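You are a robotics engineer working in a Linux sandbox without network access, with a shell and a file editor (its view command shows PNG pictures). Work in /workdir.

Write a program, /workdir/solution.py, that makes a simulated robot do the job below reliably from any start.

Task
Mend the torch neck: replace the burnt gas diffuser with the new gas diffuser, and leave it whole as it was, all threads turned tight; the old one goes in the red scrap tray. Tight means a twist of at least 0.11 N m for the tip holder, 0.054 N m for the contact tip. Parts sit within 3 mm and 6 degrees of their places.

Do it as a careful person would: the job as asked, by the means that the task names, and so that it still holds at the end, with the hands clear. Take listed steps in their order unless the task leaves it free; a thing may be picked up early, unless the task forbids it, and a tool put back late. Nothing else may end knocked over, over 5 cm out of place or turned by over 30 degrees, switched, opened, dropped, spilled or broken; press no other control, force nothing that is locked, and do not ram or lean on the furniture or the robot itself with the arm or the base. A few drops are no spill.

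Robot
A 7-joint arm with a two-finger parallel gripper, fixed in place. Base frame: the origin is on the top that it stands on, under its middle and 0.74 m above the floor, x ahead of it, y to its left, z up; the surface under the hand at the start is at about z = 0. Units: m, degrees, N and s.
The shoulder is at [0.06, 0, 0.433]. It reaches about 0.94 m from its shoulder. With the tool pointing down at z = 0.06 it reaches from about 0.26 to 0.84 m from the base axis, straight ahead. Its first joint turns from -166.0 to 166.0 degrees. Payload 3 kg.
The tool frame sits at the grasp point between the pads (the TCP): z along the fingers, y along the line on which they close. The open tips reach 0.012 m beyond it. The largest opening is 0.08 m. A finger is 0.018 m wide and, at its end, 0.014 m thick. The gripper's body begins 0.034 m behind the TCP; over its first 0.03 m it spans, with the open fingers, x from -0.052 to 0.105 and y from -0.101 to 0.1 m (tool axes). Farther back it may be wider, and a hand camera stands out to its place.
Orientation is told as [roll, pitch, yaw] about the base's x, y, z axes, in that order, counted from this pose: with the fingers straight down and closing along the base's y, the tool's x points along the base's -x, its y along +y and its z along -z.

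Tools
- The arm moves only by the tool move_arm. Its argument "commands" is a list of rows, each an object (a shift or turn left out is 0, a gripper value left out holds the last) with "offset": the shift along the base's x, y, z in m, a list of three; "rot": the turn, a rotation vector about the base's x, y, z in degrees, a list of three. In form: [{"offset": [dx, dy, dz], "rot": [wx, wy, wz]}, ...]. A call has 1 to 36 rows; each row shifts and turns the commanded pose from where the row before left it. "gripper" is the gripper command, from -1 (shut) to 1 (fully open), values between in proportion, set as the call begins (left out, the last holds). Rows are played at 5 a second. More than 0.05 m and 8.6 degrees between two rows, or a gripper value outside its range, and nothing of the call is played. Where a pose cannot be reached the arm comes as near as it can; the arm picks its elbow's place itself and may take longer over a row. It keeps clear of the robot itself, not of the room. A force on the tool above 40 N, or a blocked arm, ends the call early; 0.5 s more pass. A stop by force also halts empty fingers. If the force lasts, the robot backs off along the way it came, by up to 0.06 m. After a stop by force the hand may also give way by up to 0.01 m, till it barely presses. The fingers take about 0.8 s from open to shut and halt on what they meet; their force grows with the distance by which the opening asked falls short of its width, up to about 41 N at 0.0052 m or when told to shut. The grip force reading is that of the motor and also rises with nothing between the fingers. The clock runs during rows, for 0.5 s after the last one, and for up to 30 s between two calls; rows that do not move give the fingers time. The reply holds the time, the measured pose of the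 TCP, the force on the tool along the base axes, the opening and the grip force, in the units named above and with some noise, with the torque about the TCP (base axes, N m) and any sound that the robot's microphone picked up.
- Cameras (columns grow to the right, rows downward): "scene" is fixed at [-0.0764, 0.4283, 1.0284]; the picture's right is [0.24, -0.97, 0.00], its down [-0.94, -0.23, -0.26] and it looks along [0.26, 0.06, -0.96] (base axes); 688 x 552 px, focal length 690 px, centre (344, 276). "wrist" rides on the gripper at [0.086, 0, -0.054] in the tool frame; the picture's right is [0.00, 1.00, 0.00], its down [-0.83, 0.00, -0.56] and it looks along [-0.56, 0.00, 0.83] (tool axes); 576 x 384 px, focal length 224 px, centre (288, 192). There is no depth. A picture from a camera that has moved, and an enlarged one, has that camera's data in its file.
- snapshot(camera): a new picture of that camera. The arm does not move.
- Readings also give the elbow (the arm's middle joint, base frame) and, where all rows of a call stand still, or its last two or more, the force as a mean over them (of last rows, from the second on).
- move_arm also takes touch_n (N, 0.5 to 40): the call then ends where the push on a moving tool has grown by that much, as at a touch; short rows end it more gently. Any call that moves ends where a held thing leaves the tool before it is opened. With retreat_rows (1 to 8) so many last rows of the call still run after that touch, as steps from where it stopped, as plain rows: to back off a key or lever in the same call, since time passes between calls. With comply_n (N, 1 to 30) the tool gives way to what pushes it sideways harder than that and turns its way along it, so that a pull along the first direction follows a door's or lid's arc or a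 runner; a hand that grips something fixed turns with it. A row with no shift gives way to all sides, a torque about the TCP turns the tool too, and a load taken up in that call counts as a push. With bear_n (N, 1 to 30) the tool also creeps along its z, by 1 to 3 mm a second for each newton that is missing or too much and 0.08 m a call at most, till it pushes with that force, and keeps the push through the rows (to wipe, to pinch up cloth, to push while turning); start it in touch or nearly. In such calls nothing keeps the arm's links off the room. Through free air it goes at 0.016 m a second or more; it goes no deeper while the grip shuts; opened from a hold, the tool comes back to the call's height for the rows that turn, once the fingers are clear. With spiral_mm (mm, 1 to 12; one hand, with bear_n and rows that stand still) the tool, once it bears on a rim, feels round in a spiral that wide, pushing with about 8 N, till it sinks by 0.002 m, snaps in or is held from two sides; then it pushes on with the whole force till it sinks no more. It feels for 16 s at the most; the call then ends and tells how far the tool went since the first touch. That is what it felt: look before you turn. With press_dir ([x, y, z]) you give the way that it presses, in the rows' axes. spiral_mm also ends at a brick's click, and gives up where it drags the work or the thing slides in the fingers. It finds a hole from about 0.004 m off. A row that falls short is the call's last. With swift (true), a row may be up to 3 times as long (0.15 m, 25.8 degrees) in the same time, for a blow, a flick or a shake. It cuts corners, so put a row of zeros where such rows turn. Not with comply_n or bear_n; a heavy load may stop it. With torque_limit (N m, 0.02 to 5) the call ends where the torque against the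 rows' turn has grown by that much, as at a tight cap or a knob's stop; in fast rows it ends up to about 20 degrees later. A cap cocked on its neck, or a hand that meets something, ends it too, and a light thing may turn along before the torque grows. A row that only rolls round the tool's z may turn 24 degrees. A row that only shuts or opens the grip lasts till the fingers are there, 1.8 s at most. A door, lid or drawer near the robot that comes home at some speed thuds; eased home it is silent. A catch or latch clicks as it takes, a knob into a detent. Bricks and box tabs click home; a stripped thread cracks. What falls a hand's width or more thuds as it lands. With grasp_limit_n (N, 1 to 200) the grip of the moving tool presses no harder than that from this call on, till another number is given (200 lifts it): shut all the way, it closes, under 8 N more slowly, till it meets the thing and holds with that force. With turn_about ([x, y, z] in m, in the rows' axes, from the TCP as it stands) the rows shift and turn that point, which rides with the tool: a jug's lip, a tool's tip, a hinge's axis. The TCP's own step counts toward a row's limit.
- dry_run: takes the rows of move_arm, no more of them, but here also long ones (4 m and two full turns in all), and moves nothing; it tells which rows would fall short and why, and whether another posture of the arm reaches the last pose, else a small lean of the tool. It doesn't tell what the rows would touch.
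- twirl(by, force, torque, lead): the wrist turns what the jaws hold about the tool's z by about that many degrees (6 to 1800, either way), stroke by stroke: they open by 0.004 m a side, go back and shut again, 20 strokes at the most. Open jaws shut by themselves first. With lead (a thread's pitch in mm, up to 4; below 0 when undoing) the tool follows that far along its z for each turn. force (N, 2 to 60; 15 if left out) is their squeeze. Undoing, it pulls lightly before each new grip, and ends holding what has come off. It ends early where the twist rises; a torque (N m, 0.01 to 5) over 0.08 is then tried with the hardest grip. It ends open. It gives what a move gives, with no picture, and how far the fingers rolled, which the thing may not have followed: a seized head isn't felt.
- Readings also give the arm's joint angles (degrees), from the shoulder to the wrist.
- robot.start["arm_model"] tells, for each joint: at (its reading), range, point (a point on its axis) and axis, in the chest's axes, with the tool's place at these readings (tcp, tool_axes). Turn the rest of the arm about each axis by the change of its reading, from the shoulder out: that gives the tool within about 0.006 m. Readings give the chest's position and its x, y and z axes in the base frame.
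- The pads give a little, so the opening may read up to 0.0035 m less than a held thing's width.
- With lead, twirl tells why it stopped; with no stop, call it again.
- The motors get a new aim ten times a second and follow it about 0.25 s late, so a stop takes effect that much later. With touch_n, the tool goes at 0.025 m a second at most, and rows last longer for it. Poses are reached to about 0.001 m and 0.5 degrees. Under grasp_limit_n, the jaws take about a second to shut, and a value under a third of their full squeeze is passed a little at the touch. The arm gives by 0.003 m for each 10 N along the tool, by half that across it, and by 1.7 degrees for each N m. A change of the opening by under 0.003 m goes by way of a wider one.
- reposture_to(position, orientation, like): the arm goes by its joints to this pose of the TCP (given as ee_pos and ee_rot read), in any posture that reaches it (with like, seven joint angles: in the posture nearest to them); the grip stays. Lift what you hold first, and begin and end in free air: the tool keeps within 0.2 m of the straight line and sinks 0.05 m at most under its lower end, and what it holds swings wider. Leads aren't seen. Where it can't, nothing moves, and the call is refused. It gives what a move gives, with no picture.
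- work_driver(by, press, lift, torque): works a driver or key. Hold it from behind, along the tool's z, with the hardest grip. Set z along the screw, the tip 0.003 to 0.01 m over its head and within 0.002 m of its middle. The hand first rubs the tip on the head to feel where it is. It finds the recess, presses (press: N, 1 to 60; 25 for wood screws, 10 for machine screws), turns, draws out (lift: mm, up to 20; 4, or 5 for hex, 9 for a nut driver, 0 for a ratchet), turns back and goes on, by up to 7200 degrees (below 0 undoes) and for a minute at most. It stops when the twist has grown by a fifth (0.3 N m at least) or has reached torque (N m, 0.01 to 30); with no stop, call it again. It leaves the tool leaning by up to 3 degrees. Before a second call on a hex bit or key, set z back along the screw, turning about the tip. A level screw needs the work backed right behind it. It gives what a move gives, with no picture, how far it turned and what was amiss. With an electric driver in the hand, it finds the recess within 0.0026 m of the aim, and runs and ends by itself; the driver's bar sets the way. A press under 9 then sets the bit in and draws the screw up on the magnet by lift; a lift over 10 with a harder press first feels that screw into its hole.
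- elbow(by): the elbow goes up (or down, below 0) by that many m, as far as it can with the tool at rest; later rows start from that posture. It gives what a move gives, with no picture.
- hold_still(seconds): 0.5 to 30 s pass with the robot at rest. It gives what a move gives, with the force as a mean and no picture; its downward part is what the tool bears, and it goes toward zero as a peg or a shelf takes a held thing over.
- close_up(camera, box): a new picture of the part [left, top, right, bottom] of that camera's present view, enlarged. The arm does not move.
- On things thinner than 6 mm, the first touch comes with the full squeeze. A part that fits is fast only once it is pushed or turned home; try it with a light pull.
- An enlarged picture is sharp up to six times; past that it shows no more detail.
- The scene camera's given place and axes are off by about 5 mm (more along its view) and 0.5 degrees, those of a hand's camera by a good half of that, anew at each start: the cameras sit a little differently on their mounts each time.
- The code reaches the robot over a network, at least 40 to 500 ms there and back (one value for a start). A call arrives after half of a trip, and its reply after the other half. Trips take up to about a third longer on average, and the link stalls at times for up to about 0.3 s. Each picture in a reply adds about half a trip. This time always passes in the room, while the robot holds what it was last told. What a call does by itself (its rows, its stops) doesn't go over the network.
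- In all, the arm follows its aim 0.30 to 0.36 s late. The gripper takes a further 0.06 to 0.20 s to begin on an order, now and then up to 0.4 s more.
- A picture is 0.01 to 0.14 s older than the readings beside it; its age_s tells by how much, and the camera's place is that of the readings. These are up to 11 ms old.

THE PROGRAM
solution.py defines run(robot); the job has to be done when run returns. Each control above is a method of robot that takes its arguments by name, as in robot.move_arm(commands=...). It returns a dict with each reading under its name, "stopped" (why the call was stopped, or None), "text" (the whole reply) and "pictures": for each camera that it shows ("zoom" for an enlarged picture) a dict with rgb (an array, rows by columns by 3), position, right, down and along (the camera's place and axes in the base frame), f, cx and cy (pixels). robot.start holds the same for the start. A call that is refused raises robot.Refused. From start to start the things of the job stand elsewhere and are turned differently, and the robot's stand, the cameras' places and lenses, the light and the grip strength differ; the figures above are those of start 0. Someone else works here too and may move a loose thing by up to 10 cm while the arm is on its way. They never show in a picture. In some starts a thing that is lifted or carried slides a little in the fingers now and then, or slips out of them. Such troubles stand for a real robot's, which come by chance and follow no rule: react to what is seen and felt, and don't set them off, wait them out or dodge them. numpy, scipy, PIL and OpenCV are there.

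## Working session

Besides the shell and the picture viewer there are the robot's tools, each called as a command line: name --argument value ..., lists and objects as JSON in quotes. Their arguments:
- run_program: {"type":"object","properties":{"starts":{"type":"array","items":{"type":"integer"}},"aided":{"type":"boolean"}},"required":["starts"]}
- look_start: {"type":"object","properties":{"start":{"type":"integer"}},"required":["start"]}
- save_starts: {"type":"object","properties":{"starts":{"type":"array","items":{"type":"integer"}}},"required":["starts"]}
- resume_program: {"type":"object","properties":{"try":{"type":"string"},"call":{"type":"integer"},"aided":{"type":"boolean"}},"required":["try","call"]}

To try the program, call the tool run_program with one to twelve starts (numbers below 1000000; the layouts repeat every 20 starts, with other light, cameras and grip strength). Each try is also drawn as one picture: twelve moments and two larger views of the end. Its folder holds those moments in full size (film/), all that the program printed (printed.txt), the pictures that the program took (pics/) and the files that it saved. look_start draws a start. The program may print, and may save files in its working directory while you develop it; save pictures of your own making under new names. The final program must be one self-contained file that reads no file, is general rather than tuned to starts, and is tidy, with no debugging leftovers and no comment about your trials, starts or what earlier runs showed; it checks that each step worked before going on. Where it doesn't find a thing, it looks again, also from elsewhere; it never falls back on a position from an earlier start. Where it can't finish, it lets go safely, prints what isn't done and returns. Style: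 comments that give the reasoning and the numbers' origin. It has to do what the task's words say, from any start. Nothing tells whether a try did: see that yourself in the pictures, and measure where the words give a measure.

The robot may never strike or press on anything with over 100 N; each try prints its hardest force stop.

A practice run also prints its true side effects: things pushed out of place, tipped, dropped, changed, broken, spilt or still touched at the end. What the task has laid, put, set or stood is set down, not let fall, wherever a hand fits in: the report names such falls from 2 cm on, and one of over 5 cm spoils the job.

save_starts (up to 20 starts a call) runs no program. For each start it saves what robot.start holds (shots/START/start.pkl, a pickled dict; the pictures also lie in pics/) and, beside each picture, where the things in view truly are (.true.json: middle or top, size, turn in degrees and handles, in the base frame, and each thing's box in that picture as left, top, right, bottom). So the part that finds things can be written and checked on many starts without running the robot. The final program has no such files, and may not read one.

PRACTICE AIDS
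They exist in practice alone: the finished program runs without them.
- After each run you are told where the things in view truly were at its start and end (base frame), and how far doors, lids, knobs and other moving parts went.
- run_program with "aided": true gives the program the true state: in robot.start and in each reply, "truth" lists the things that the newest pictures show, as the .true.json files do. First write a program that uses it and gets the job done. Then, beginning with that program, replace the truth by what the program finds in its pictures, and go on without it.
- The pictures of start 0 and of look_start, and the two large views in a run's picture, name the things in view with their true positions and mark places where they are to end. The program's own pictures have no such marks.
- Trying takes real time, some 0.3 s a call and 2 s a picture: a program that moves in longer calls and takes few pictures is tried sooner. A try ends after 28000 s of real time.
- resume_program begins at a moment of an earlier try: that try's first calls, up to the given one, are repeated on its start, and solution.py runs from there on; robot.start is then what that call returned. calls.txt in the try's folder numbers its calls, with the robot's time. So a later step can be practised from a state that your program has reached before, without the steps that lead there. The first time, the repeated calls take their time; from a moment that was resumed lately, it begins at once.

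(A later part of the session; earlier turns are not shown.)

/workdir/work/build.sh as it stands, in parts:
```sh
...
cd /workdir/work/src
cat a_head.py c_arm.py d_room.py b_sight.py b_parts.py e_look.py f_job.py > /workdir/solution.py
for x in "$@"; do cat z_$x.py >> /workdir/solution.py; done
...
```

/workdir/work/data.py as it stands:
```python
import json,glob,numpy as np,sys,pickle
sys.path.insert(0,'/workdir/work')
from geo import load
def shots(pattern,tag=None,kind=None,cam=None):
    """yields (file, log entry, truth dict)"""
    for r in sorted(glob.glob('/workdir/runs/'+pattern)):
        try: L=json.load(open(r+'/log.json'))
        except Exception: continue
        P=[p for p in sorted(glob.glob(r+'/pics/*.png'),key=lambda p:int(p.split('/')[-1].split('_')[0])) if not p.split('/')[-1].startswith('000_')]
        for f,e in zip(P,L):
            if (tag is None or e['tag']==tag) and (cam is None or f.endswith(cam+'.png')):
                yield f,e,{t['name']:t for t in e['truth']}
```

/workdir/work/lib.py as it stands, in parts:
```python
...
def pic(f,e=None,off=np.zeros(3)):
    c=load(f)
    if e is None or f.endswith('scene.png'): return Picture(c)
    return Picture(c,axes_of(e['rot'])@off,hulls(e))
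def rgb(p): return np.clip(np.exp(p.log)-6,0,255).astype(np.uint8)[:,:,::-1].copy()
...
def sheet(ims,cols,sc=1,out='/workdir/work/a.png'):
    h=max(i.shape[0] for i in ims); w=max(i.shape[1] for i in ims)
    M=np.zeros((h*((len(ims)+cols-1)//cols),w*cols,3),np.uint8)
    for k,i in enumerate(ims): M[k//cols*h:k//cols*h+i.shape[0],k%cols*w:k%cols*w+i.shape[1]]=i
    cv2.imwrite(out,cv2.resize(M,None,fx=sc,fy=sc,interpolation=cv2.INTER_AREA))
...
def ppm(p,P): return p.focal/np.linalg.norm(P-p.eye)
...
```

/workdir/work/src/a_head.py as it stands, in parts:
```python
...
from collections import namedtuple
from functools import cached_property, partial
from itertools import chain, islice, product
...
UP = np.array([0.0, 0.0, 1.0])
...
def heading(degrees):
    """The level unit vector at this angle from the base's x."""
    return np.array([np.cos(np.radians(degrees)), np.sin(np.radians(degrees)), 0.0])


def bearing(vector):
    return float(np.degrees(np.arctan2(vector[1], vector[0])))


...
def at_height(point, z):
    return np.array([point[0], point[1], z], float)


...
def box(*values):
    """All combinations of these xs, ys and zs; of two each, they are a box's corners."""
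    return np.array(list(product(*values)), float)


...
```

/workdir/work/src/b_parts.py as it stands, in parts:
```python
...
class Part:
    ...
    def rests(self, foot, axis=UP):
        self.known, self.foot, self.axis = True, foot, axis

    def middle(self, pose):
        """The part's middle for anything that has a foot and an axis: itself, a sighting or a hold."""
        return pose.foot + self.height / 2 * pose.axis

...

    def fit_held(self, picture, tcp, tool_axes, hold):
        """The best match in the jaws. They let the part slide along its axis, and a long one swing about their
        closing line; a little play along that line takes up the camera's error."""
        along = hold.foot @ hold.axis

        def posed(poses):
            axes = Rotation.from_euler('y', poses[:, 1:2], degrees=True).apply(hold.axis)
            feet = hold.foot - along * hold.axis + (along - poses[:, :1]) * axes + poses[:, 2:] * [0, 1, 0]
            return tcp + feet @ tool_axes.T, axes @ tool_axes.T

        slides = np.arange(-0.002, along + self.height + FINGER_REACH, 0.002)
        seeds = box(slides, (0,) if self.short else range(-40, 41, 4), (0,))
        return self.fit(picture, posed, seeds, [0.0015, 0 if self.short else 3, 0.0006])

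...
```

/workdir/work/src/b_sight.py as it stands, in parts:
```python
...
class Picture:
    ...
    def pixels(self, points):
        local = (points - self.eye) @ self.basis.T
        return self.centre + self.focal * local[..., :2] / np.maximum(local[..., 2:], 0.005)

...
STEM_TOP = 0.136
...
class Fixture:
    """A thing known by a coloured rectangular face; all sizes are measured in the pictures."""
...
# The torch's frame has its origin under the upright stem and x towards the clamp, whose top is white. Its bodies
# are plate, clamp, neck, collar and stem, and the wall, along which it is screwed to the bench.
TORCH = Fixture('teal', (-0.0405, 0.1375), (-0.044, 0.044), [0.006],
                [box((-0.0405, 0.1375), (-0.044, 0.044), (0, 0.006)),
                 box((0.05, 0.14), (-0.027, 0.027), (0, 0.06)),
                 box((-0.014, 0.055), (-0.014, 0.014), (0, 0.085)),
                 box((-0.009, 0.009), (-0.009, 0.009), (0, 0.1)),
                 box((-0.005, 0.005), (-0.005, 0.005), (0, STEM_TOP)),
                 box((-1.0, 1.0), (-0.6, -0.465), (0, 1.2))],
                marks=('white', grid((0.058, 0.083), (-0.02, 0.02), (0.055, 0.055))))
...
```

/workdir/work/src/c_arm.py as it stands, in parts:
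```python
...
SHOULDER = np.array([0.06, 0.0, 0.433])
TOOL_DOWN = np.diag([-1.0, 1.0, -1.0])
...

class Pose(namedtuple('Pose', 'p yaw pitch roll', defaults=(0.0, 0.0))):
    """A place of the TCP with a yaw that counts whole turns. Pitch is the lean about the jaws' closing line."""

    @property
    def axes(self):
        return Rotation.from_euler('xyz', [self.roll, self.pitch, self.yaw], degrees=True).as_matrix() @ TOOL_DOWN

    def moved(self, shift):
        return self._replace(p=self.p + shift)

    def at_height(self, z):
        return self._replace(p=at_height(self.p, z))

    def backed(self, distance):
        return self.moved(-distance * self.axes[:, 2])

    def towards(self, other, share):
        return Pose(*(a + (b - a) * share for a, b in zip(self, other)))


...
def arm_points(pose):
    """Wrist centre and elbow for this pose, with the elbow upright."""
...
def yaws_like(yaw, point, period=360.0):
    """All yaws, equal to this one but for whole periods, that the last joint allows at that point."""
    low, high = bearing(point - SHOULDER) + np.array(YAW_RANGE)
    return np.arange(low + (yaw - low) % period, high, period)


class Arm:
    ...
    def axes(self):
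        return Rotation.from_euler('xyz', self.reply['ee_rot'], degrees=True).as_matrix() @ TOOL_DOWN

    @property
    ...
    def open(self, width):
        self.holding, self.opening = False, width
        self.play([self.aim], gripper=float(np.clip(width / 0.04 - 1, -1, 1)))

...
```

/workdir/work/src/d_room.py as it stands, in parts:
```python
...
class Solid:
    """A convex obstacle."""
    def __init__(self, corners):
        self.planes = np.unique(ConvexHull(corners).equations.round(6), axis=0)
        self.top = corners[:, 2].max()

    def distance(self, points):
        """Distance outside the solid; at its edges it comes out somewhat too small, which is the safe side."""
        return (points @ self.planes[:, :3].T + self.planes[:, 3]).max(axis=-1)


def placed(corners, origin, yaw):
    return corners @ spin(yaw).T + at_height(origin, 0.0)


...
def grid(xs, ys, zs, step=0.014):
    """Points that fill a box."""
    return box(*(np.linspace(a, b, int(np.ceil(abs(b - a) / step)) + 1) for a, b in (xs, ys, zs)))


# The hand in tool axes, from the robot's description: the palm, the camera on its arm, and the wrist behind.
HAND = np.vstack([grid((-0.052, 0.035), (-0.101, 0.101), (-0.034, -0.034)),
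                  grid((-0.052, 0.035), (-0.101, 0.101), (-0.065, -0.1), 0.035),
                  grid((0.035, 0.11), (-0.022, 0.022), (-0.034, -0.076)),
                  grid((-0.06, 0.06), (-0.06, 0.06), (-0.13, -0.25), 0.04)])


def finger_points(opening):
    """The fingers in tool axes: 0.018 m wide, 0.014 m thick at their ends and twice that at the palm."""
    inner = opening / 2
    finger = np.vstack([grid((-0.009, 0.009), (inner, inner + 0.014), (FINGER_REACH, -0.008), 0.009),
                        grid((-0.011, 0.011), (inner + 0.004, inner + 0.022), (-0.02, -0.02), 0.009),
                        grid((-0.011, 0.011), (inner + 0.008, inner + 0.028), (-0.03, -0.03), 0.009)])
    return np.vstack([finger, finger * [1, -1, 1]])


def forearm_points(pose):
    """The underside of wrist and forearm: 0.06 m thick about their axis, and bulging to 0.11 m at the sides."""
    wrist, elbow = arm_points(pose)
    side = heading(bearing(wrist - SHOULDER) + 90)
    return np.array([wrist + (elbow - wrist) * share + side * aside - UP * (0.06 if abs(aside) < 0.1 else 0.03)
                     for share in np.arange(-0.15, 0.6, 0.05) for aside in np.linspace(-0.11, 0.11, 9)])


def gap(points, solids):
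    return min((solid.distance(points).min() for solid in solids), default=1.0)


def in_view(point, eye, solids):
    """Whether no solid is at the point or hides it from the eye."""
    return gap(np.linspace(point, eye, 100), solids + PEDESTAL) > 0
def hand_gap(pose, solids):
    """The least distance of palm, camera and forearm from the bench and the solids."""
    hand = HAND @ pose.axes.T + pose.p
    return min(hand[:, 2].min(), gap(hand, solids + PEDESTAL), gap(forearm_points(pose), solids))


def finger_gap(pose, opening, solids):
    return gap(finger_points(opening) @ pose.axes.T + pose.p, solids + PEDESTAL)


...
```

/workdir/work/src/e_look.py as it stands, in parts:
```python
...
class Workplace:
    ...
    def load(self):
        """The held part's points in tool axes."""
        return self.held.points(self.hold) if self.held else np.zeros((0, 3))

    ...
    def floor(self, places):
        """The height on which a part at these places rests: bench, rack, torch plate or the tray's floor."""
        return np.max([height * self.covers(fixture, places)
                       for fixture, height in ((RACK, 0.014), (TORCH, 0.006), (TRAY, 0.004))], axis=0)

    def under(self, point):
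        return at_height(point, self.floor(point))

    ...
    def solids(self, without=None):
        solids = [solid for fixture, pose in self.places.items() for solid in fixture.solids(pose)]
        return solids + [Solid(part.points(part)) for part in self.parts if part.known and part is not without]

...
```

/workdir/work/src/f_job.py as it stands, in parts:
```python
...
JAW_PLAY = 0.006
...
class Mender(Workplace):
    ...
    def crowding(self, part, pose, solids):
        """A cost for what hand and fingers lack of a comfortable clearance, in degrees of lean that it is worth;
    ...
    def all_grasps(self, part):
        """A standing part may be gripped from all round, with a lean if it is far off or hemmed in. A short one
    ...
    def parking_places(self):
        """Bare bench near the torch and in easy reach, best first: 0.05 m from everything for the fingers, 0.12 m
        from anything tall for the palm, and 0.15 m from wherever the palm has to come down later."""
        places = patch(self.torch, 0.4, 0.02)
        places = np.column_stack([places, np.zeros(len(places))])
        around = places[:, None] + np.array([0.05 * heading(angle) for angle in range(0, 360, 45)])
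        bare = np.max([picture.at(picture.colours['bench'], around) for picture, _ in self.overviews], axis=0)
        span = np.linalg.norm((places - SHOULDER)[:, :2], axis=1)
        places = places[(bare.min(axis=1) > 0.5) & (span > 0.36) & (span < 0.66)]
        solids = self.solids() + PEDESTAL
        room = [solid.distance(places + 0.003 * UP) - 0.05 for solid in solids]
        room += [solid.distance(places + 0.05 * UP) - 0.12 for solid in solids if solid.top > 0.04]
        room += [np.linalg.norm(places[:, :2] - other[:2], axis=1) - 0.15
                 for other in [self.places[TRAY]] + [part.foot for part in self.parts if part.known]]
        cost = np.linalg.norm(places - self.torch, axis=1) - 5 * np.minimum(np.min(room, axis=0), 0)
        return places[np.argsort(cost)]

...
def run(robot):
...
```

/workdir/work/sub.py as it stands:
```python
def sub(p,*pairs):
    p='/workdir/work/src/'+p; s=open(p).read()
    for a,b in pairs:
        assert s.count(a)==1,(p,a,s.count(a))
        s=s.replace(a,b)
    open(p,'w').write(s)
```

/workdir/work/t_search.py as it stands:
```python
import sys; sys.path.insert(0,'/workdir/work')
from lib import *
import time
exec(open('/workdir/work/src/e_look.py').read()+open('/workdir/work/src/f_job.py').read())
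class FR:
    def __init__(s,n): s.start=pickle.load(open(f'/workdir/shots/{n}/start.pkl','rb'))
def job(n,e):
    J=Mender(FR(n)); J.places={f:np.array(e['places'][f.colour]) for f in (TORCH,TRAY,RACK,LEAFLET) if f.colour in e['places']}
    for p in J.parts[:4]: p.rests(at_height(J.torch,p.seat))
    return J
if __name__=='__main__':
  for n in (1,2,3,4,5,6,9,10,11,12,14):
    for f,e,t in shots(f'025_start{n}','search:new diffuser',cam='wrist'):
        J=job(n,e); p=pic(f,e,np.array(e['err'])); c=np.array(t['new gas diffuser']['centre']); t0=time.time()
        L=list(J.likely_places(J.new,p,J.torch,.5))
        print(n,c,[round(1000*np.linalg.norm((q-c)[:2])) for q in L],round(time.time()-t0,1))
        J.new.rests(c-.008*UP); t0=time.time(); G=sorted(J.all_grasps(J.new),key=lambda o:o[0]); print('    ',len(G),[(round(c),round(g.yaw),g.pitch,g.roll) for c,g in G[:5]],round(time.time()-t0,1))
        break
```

View /workdir/work/a.png

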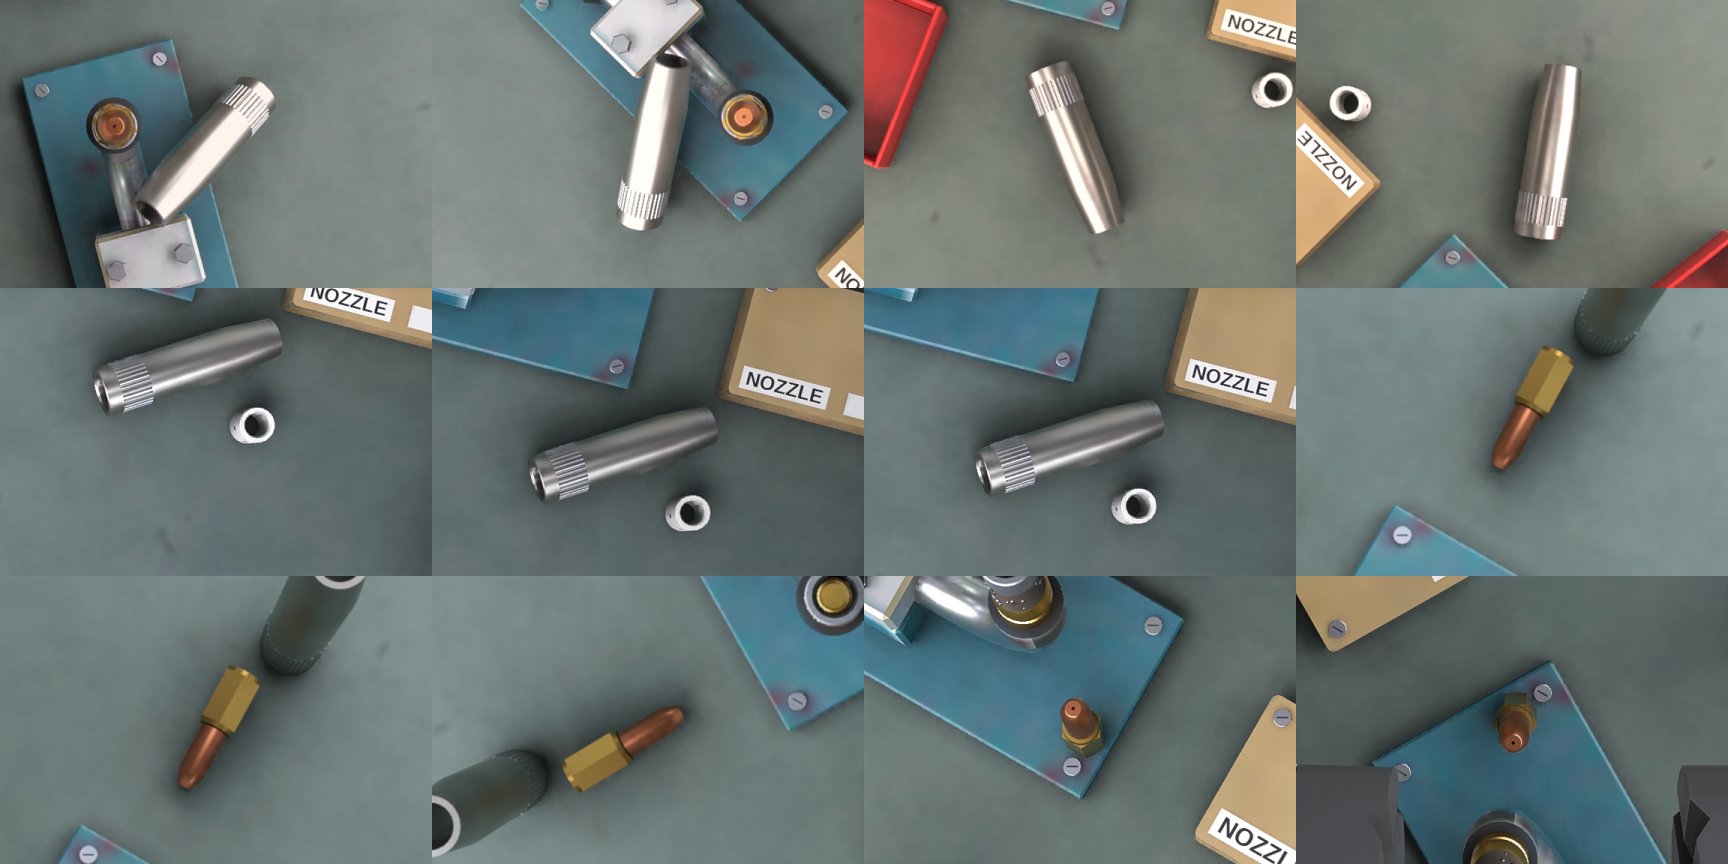

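```bash
cd /workdir && cp -r work/src work/src_030
cd work && python - <<'E'
from sub import sub
sub('d_room.py',
('''        self.top = corners[:, 2].max()
''','''        self.low, self.high = corners.min(axis=0), corners.max(axis=0)
'''),
('''        return (points @ self.planes[:, :3].T + self.planes[:, 3]).max(axis=-1)
''','''        return (self.planes[:, :3] @ points.T + self.planes[:, 3:]).max(axis=0)
'''),
('''# The hand in tool axes, from the robot's description: the palm, the camera on its arm, and the wrist behind.
HAND = np.vstack([grid((-0.052, 0.035), (-0.101, 0.101), (-0.034, -0.034)),
                  grid((-0.052, 0.035), (-0.101, 0.101), (-0.065, -0.1), 0.035),
                  grid((0.035, 0.11), (-0.022, 0.022), (-0.034, -0.076)),
                  grid((-0.06, 0.06), (-0.06, 0.06), (-0.13, -0.25), 0.04)])
''','''def shell(xs, ys, zs):
    """Points on the front and the sides of a box in tool axes, too close for the torch's stem to pass between."""
    points = grid(xs, ys, zs, 0.009)
    return points[(points == points.max(axis=0)).any(axis=1) | (points == points.min(axis=0))[:, :2].any(axis=1)]


# The hand in tool axes, as measured in the scene camera's pictures: palm, the box beside it, the camera, its stalk,
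# the handle over the palm and the round wrist. All reach far back, to cover the way in along the fingers too.
HAND = np.vstack([shell((-0.022, 0.022), (-0.102, 0.102), (-0.034, -0.13)),
                  shell((-0.054, -0.022), (-0.017, 0.017), (-0.046, -0.13)),
                  shell((0.074, 0.11), (-0.014, 0.014), (-0.052, -0.14)),
                  shell((0.022, 0.074), (-0.006, 0.006), (-0.07, -0.14)),
                  shell((-0.038, 0.038), (-0.088, -0.025), (-0.113, -0.18)),
                  [0.046 * heading(angle) - back * UP for angle in range(0, 360, 12)
                   for back in np.arange(0.11, 0.25, 0.012)]])
'''),
('''def gap(points, solids):
    return min((solid.distance(points).min() for solid in solids), default=1.0)
''','''def gap(points, solids):
    """The least distance of the points from the solids; more than 0.04 m is of no interest."""
    low, high = points.min(axis=0) - 0.04, points.max(axis=0) + 0.04
    return min([0.04] + [solid.distance(points).min() for solid in solids
                         if (solid.low < high).all() and (solid.high > low).all()])
'''))
sub('b_sight.py',
('''# are plate, clamp, neck, collar and stem, and the wall, along which it is screwed to the bench.
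TORCH = Fixture('teal', (-0.0405, 0.1375), (-0.044, 0.044), [0.006],
                [box((-0.0405, 0.1375), (-0.044, 0.044), (0, 0.006)),
                 box((0.05, 0.14), (-0.027, 0.027), (0, 0.06)),
                 box((-0.014, 0.055), (-0.014, 0.014), (0, 0.085)),
                 box((-0.009, 0.009), (-0.009, 0.009), (0, 0.1)),
                 box((-0.005, 0.005), (-0.005, 0.005), (0, STEM_TOP)),
''','''# are plate, clamp, neck (level, then rising), collar, seat and stem, and the wall, along which it is screwed down.
TORCH = Fixture('teal', (-0.0405, 0.1375), (-0.044, 0.044), [0.006],
                [box((-0.0405, 0.1375), (-0.044, 0.044), (0, 0.008)),
                 box((0.054, 0.092), (-0.027, 0.027), (0, 0.048)),
                 box((0.092, 0.147), (-0.018, 0.018), (0, 0.046)),
                 box((0.01, 0.054), (-0.01, 0.01), (0.017, 0.042)),
                 np.vstack([box((0.002, 0.03), (-0.01, 0.01), (0.03,)), box((-0.012, 0.012), (-0.01, 0.01), (0.066,))]),
                 box((-0.013, 0.013), (-0.013, 0.013), (0.066, 0.084)),
                 box((-0.009, 0.009), (-0.009, 0.009), (0.084, 0.1)),
                 box((-0.005, 0.005), (-0.005, 0.005), (0.1, STEM_TOP)),
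'''))
sub('e_look.py',('(TORCH, 0.006)','(TORCH, 0.008)'))
sub('f_job.py',('if solid.top > 0.04]','if solid.high[2] > 0.04]'))
E
cat > t_cover.py <<'E'
import sys; sys.path.insert(0,'/workdir/work')
from t_search import *
print(len(HAND))
n=int(sys.argv[1]); which=sys.argv[2]; lying=len(sys.argv)>3
e=[e for f,e,t in shots(f'030_start{n}')][20]
J=job(n,e); part=getattr(J,which); T=J.places[TORCH]
for p in J.parts[:4]:
    if p.seat>=part.seat and not (part is J.nozzle) or p is J.nozzle: p.known=False
rng=np.random.default_rng(0); t0=time.time()
for v in np.arange(.07,-.071,-.01):
    row=''
    for u in np.arange(-.11,.2,.01):
        c=J.under(placed(np.array([u,v,0]),T,T[2]))
        if lying:
            a=heading(rng.uniform(0,360)); part.rests(c+part.radius*UP-a*part.height/2,a)
        else: part.rests(c)
        if gap(part.points(part)+.0005*UP,J.solids(part))<0: row+=' .'; continue
        G=J.all_grasps(part)
        row+=' X' if not G else ' %d'%min(9,min(c for c,_ in G)//20)
    print(row,flush=True)
print(time.time()-t0)
E
python t_cover.py 4 ring
```

```text
2026
 0 0 0 0 0 0 0 0 0 1 1 0 0 0 1 1 . . . . . . . 0 0 0 0 X X . .
 0 0 0 0 0 0 0 0 1 1 1 1 1 1 1 2 . . . . . . . . . . . . . . .
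 0 0 0 0 0 0 0 . . . . . . . . . . . . . . . . . . . . . . . 1
 . . . 0 0 0 1 1 2 3 3 3 3 3 2 2 2 2 3 2 1 1 1 1 1 . 2 2 2 . 1
 1 1 1 . 0 0 2 2 3 3 4 4 4 3 X X . . . . . X X X 1 . 2 2 1 1 1
Still running in the background as job /tmp/bash_jobs.1000/f540cabab0f3 (pid 6770).
```

```bash
kill -- -$(cat /tmp/bash_jobs.1000/f540cabab0f3/pid); cd /workdir/work && python - <<'E'
from sub import sub
sub('a_head.py',('from functools import cached_property, partial','from functools import cached_property, lru_cache, partial'))
sub('c_arm.py',
('''class Pose(namedtuple(''','''@lru_cache(maxsize=4096)
def tool_axes(roll, pitch, yaw):
    return Rotation.from_euler('xyz', [roll, pitch, yaw], degrees=True).as_matrix() @ TOOL_DOWN


class Pose(namedtuple('''),
('''        return Rotation.from_euler('xyz', [self.roll, self.pitch, self.yaw], degrees=True).as_matrix() @ TOOL_DOWN
''','''        return tool_axes(self.roll, self.pitch, self.yaw)
'''),
('''        return Rotation.from_euler('xyz', self.reply['ee_rot'], degrees=True).as_matrix() @ TOOL_DOWN
''','''        return tool_axes(*self.reply['ee_rot'])
'''))
sub('d_room.py',
('''def finger_points(opening):''','''@lru_cache(maxsize=64)
def finger_points(opening):'''),
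('''def forearm_points(pose):
    """The underside of wrist and forearm: 0.06 m thick about their axis, and bulging to 0.11 m at the sides."""
    wrist, elbow = arm_points(pose)
    side = heading(bearing(wrist - SHOULDER) + 90)
    return np.array([wrist + (elbow - wrist) * share + side * aside - UP * (0.06 if abs(aside) < 0.1 else 0.03)
                     for share in np.arange(-0.15, 0.6, 0.05) for aside in np.linspace(-0.11, 0.11, 9)])
''','''# The underside of wrist and forearm, which are 0.06 m thick about their axis and bulge to 0.11 m at the sides:
# the share of the way from the wrist to the elbow, the distance aside, and the height over that axis.
FOREARM_UNDERSIDE = np.vstack([box(np.arange(-0.15, 0.6, 0.05), np.linspace(-0.08, 0.08, 7), (-0.06,)),
                               box(np.arange(-0.15, 0.6, 0.05), (-0.11, 0.11), (-0.03,))])


def forearm_points(pose):
    wrist, elbow = arm_points(pose)
    return wrist + FOREARM_UNDERSIDE @ [elbow - wrist, heading(bearing(wrist - SHOULDER) + 90), UP]
'''))
sub('b_parts.py',('def fit_held(self, picture, tcp, tool_axes, hold):','def fit_held(self, picture, tcp, frame, hold):'),
('return tcp + feet @ tool_axes.T, axes @ tool_axes.T','return tcp + feet @ frame.T, axes @ frame.T'))
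E
cat > t_prof5.py <<'E'
import sys; sys.path.insert(0,'/workdir/work')
from t_search import *
import cProfile
e=[e for f,e,t in shots(f'030_start4')][20]
J=job(4,e); part=J.ring; T=J.places[TORCH]; J.nozzle.known=J.holder.known=False
part.rests(J.under(placed(np.array([-.02,.03,0]),T,T[2])))
cProfile.run('G=J.all_grasps(part)',sort='tottime'); print(len(G))
E
OMP_NUM_THREADS=1 python t_prof5.py | head -22
```

```text
         737208 function calls (735228 primitive calls) in 3.400 seconds

   Ordered by: internal time

   ncalls  tottime  percall  cumtime  percall filename:lineno(function)
   187433    1.008    0.000    1.008    0.000 {method 'reduce' of 'numpy.ufunc' objects}
    29442    0.873    0.000    1.138    0.000 <string>:267(distance)
     3960    0.347    0.000    2.487    0.001 <string>:325(gap)
     2970    0.163    0.000    0.379    0.000 <string>:116(arm_points)
   112611    0.111    0.000    0.518    0.000 {method 'all' of 'numpy.ndarray' objects}
      990    0.105    0.000    1.919    0.002 <string>:337(hand_gap)
    10891    0.104    0.000    0.186    0.000 _linalg.py:2623(norm)
   112611    0.065    0.000    0.407    0.000 _methods.py:66(_all)
     1980    0.043    0.000    0.941    0.000 <string>:343(finger_gap)
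      330    0.043    0.000    0.051    0.000 <string>:84(tool_axes)
    33418    0.043    0.000    0.415    0.000 {method 'max' of 'numpy.ndarray' objects}
    35398    0.042    0.000    0.347    0.000 {method 'min' of 'numpy.ndarray' objects}
     5941    0.040    0.000    0.158    0.000 <string>:48(unit)
        1    0.036    0.036    3.400    3.400 <string>:361(grasps)
     1980    0.032    0.000    0.039    0.000 <string>:35(heading)
      990    0.030    0.000    0.205    0.000 <string>:320(forearm_points)
     1980    0.024    0.000    0.337    0.000 <string>:129(overreach)
```

```bash
cd /workdir && cat > work/t_v2.py <<'E'
import sys; sys.path.insert(0,'/workdir/work')
from lib import *
ims=[]
def crop(p,c,s=.017):
    u=p.pixels(c); k=ppm(p,c)*s; M=np.array([[k/190,0,u[0]-k],[0,k/190,u[1]-k]])
    return cv2.warpAffine(rgb(p),M,(380,380),flags=cv2.INTER_CUBIC|cv2.WARP_INVERSE_MAP)
def get(r,name,cond,n=1):
    L=[]
    for f,e,t in shots(r,cam='zoom'):
        if name not in t or not cond(t[name]): continue
        p=pic(f,e,np.array(e['err'])); c=np.array(t[name]['centre']); u=p.pixels(c)
        if np.abs(u-p.size/2).max()<120: L.append((-ppm(p,c),f,crop(p,c)))
    L.sort(key=lambda x:x[0])
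    for l in L[:n]: print(r,name,round(-l[0]),l[1][-20:]); ims.append(l[2])
get('030_start4','burnt gas diffuser',lambda t:t['tilt']>170,2)
get('030_start3','burnt gas diffuser',lambda t:t['centre'][2]<.03)
get('030_start2','burnt gas diffuser',lambda t:t['centre'][2]<.03)
get('030_start2','new gas diffuser',lambda t:t['centre'][2]<.03)
get('030_start2','new gas diffuser',lambda t:t['centre'][2]>.1)
get('030_start0','spatter ring',lambda t:t['centre'][2]<.03)
get('030_start0','spatter ring',lambda t:t['centre'][2]>.1)
get('030_start15','spatter ring',lambda t:t['centre'][2]<.03)
get('030_start15','new gas diffuser',lambda t:t['centre'][2]<.03)
get('030_start5','new gas diffuser',lambda t:t['tilt']>80,2)
sheet(ims,4,1)
E
python work/t_v2.py
```

```text
030_start4 burnt gas diffuser 3087 t4/pics/194_zoom.png
030_start4 burnt gas diffuser 2068 t4/pics/202_zoom.png
030_start3 burnt gas diffuser 3051 t3/pics/169_zoom.png
030_start2 burnt gas diffuser 5469 t2/pics/226_zoom.png
030_start2 new gas diffuser 5492 t2/pics/231_zoom.png
030_start2 new gas diffuser 5525 t2/pics/268_zoom.png
030_start0 spatter ring 6142 t0/pics/257_zoom.png
030_start0 spatter ring 5863 t0/pics/277_zoom.png
030_start15 spatter ring 6150 15/pics/147_zoom.png
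030_start15 new gas diffuser 5495 15/pics/201_zoom.png
030_start5 new gas diffuser 2630 t5/pics/365_zoom.png
```

View /workdir/work/a.png

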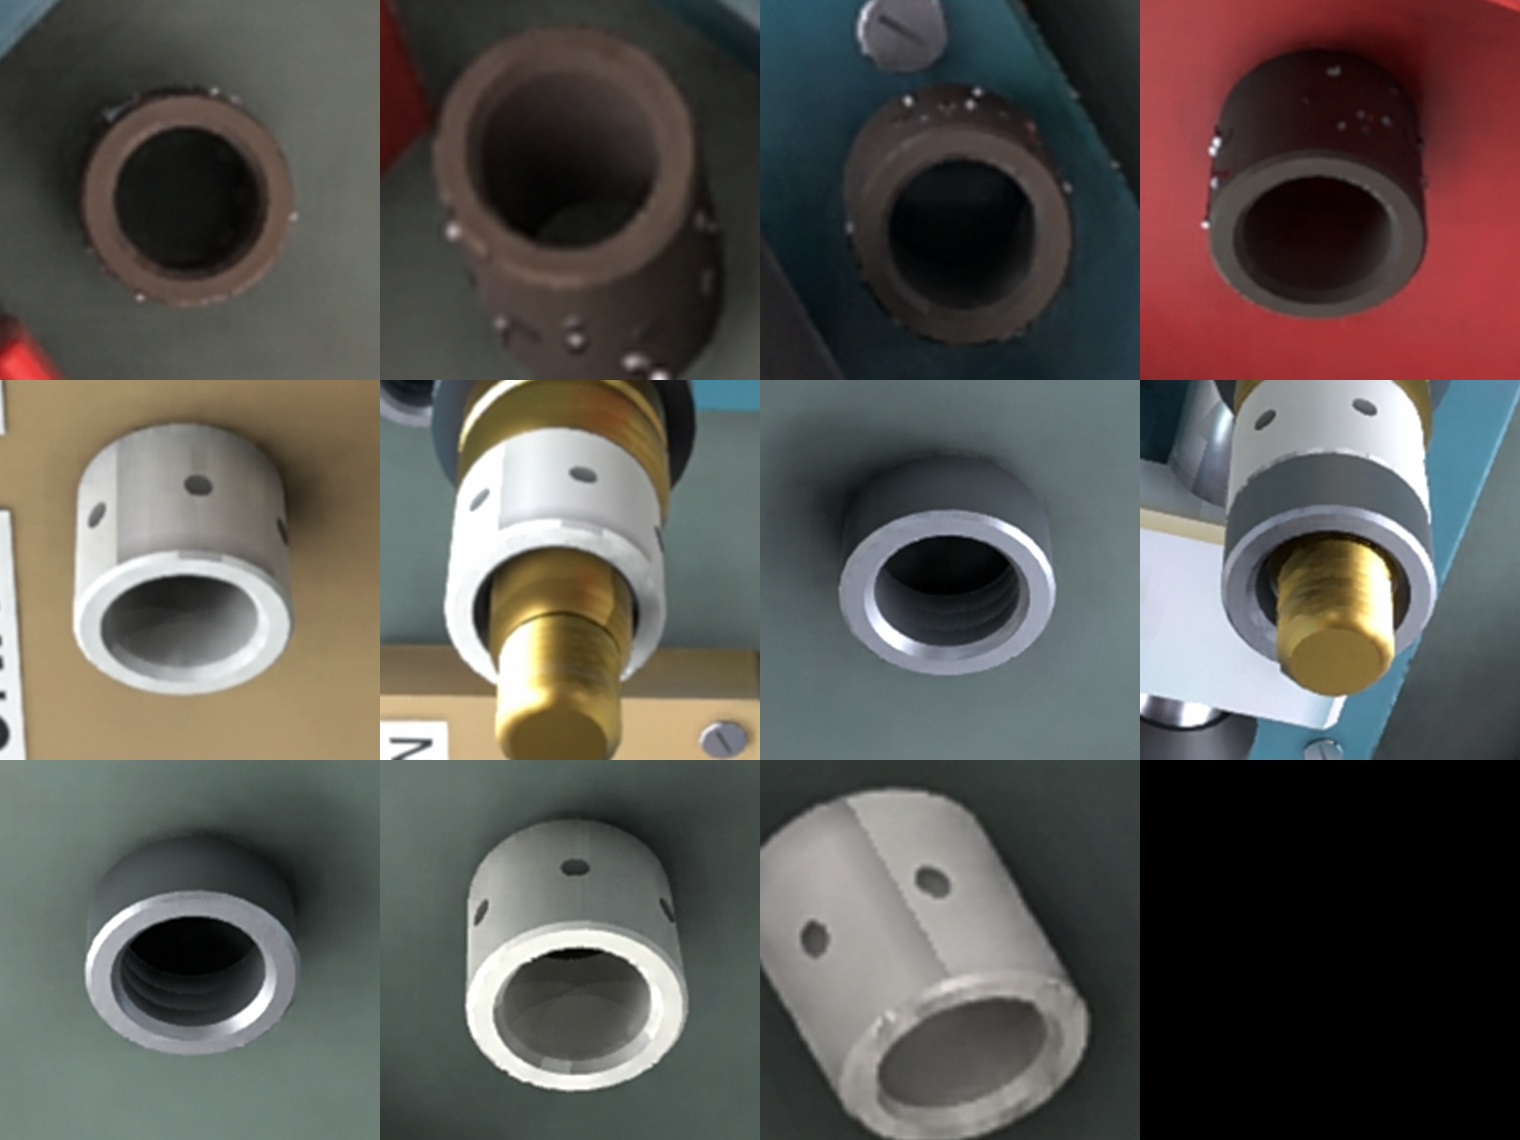

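```bash
cd /workdir && tail -22 runs/030_start5/trace.txt | cut -c1-900; cat runs/030_start5/printed.txt | sort | uniq -c; python - <<'E'
import json
L=json.load(open('/workdir/runs/030_start5/log.json')); print(L[-1]['places'])
E
```

```text
[320 t=576.1 pic129] take_from_bench:new diffuser
   TROUBLE in take_from_bench the hand cannot get there []
[322 t=578.4 pic129] take_from_bench:new diffuser
   TROUBLE in take_from_bench the hand cannot get there []
[324 t=580.7 pic129] take_from_bench:new diffuser
   TROUBLE in take_from_bench the hand cannot get there []
[326 t=582.9 pic129] take_from_bench:new diffuser
   TROUBLE in take_from_bench the hand cannot get there []
[328 t=585.2 pic129] take_from_bench:new diffuser
   TROUBLE in take_from_bench the hand cannot get there []
[330 t=587.5 pic129] take_from_bench:new diffuser
   TROUBLE in take_from_bench the hand cannot get there []
[332 t=589.8 pic129] take_from_bench:new diffuser
   TROUBLE in take_from_bench the hand cannot get there []
[334 t=592.0 pic129] take_from_bench:new diffuser
   TROUBLE in take_from_bench the hand cannot get there []
[336 t=594.2 pic129] take_from_bench:new diffuser
   TROUBLE in take_from_bench the hand cannot get there []
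[338 t=596.5 pic129] take_from_bench:new diffuser
   TROUBLE in take_from_bench the hand cannot get there []
[340 t=598.9 pic129] take_from_bench:new diffuser
   TROUBLE in take_from_bench the hand cannot get there []
      1 Cannot put the new diffuser on: it went wrong time and again.
      1 Not done: put the new diffuser on; put the spatter ring on; screw the tip holder tight; tighten the contact tip; push the nozzle on.
      2 Trying again: it slipped out of the fingers.
     13 Trying again: the hand cannot get there.
      1 Trying again: the new diffuser is not where it was.
{'teal': [0.2391542827834626, 0.39979665826421623, 90.64473786359764], 'red': [0.1490766053053357, 0.5636388562164234, 241.73310368171482], 'tan': [0.24154350660990276, 0.16800767312937587, 90.18275], 'white': [0.3507010498267513, 0.5416343864290992, 265.84574799108975]}
```

```bash
cd /workdir/work && cat > t_cover.py <<'E'
import sys; sys.path.insert(0,'/workdir/work')
from t_search import *
n=int(sys.argv[1]); which=sys.argv[2]; lying=len(sys.argv)>3
e=[e for f,e,t in shots(f'030_start{n}')][20]
J=job(n,e); part=getattr(J,which); T=J.places[TORCH]
for p in J.parts[:4]:
    if p.seat>=part.seat and not (part is J.nozzle) or p is J.nozzle: p.known=False
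rng=np.random.default_rng(0); t0=time.time()
def options(part):
    st=part.axis[2]>.5; F=finger_points(part.width+2*JAW_PLAY); own=J.floor(part.middle(part)); O=[]
    if st: 
        yl=list(product(yaws_like(0,part.foot,10),[(p,0) for p in (0,10,-10,20,-20,30,-30,40,50)]+[(0,r) for r in (10,-10,15,-15) if part.short])); al=[part.grip]
    else:
        yl=list(product(yaws_like(bearing(part.axis),part.foot,180),[(p,0) for p in range(-30,51,10)])); al=[part.lying_grip]+list(np.arange(.012,part.height-.01,.012))
        if part.short: yl+=[(y,(p,0.001)) for y in yaws_like(bearing(part.axis)+90,part.foot,180) for p in range(-30,51,10)]
    for (yaw,(pitch,roll)),a,aside,fl in product(yl,al,(0,-.003,.003) if st or part.short else (0,),sorted({own,max(own,.008),max(own,.014)})):
        pt=part.foot+a*part.axis; pose=Pose(pt+aside*heading(yaw),yaw,pitch,roll)
        if fl>own and fl+.0015>(part.foot[2]+part.height-.005 if st else pt[2]+.003): continue
        pose=pose.at_height(max(pt[2],fl+.0015-(F@pose.axes[2]).min()))
        O.append((abs(pitch)+abs(roll)*2+1000*abs(aside)+3000*(fl-own)+(1000 if roll==.001 else 0)+(20 if a!=al[0] else 0),pose))
    return sorted(O,key=lambda o:o[0])
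for v in np.arange(.06,-.011,-.01):
    row=''
    for u in np.arange(-.1,.17,.01):
        c=J.under(placed(np.array([u,v,0]),T,T[2]))
        if lying:
            for _ in range(20):
                a=heading(rng.uniform(0,360)); part.rests(c+part.radius*UP-a*part.height/2,a)
                if gap(part.points(part)+.003*UP,J.solids(part))>0: break
        else: part.rests(c)
        S=J.solids(part); own=[Solid(part.points(part))]
        if gap(part.points(part)+(.003 if lying else .0005)*UP,S)<0: row+=' .'; continue
        for cst,pose in options(part):
            if finger_gap(pose,part.width+2*JAW_PLAY,S)>.0005 and J.crowding(part,pose,S) is not None and hand_gap(pose,own)>.002: row+=' '+('E' if cst>=1000 else str(abs(pose.pitch)//10)); break
        else: row+=' X'
    print('%5.2f'%v,row,flush=True)
print(which,lying,time.time()-t0)
E
export OMP_NUM_THREADS=1; (python t_cover.py 4 ring > c1.txt; python t_cover.py 4 nozzle >>c1.txt;  python t_cover.py 4 nozzle l >> c1.txt) & (python t_cover.py 4 holder > c2.txt; python t_cover.py 4 holder l >> c2.txt; python t_cover.py 4 burnt l >> c2.txt); wait; cat c1.txt c2.txt
```

```text
 0.06  0 0 0 0 0 0 0 0 1 1 1 1 0 0 0 . . . . . . . . . . . .
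 0.05  0 0 0 0 0 0 . . . . . . . . . . . . . . . . . . . . .
 0.04  . . 0 0 0 0 0 1 1 1 1 1 1 1 0 0 1 0 0 0 0 0 0 0 . 0 0
 0.03  0 0 . 0 0 0 1 1 1 2 4 2 2 X X . . . . . X X X 0 . 0 0
 0.02  0 0 . 0 0 0 1 2 X X X X X X X . . . . . . . . . . . 1
 0.01  0 0 . 0 1 0 2 3 X X X . . . . . . . . . . . . . . . 1
-0.00  0 0 . 0 1 0 1 4 X X X . . . . . . . . . . . . . . . 1
-0.01  0 0 . 0 0 0 1 2 X X X . . . . . . . . . . . . . . . 1
ring False 55.57994604110718
 0.06  0 0 0 0 0 0 0 0 0 0 0 0 0 0 0 . . . . 0 0 . . . . . .
 0.05  0 0 0 0 0 . . . . . . . . . . . . . . . . . . . . . .
 0.04  . . . 0 0 . 0 0 0 0 0 0 0 0 0 0 . . . 0 0 0 0 0 . . .
 0.03  0 0 . 0 0 . 0 0 0 1 5 5 1 0 0 . . . . . . . . . . . 0
 0.02  0 0 . 0 0 . 0 1 . . . . . . . . . . . . . . . . . . .
 0.01  0 0 . 0 0 . 0 5 . . . . . . . . . . . . . . . . . . .
-0.00  0 0 . 0 0 . 0 5 . . . . . . . . . . . . . . . . . . .
-0.01  0 0 . 0 0 . 0 1 . . . . . . . . . . . . . . . . . . .
nozzle False 22.17677116394043
 0.06  0 0 0 0 0 0 1 0 1 . 0 . 3 4 . . . . . . . . . . 0 . .
 0.05  0 0 0 0 0 0 1 . . . . . . . . . . . . . . . . . . . .
 0.04  . . 0 0 0 0 0 2 0 2 0 3 X X . . . . . X . . . . . . X
 0.03  0 0 . 0 0 . 1 0 2 3 X X X . . . . . . . . . . . . . .
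 0.02  0 0 . 1 1 . 0 1 2 3 . . . . . . . . . . . . . . . . .
 0.01  0 0 . 0 0 . 0 2 3 3 . . . . . . . . . . . . . . . . .
-0.00  0 0 . 2 0 . 1 1 3 3 . . . . . . . . . . . . . . . . .
-0.01  0 0 . 0 0 . 1 0 3 3 . . . . . . . . . . . . . . . . .
nozzle True 60.22574210166931
 0.06  0 0 0 0 0 0 0 0 0 0 0 0 0 0 0 . . . . . . . . . . . .
 0.05  0 0 0 0 0 0 . . . . . . . . . . . . . . . . . . . . .
 0.04  . . 0 0 0 0 0 0 0 1 1 1 0 0 0 0 0 2 0 0 0 0 0 0 . 0 0
 0.03  0 0 . 0 0 0 0 0 1 2 5 2 1 X X . . . . . X 0 0 0 . 0 0
 0.02  0 0 . 0 0 0 1 2 5 X X X X X X . . . . . . . . . . . 0
 0.01  0 0 . 0 0 1 2 3 X . . . . . . . . . . . . . . . . . 0
-0.00  0 0 . 0 0 1 1 5 X . . . . . . . . . . . . . . . . . 0
-0.01  0 0 . 0 0 1 1 2 X . . . . . . . . . . . . . . . . . 0
holder False 49.82647967338562
 0.06  0 0 0 0 1 1 0 X 0 X 1 4 0 X . . . . . . . . . . 0 0 X
 0.05  X 0 0 0 2 1 1 2 . . . . . . . . . . . . . . . . . 0 0
 0.04  . . 3 0 3 0 0 2 0 1 2 X 0 2 X X X X X X X X X X . . .
 0.03  2 0 . 2 3 0 0 1 1 3 X X X X . . . . . . . . X X . . 0
 0.02  0 0 . 4 X 3 1 3 X 5 X X X . . . . . . . . . . . . . X
 0.01  0 0 . X 4 2 2 5 5 X X . . . . . . . . . . . . . . . X
-0.00  1 0 . X 5 4 2 X X X X . . . . . . . . . . . . . . . X
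-0.01  0 0 . X X 1 1 1 X X X . . . . . . . . . . . . . . . X
holder True 48.02022433280945
 0.06  0 E 0 0 1 2 1 0 1 0 E 1 0 E X X . . . . . . . E 0 . .
 0.05  2 4 1 2 1 0 E . . . . . . . . . . . . . . . . . . X E
 0.04  . . 0 E 0 3 E 3 E 3 E 1 1 1 E X X X X 2 X X 0 X . E 0
 0.03  0 0 . E 1 0 3 E 2 E 5 5 E X X . . . . . X X X E . 0 E
 0.02  3 0 . 1 1 2 2 3 X X X X X X X . . . . . . . . . . . 0
 0.01  0 0 . E E 5 3 5 X X X . . . . . . . . . . . . . . . X
-0.00  5 0 . X 3 E 3 E X X . . . . . . . . . . . . . . . . X
-0.01  0 0 . E 1 3 3 4 X X X . . . . . . . . . . . . . . . X
burnt True 36.1234335899353
```

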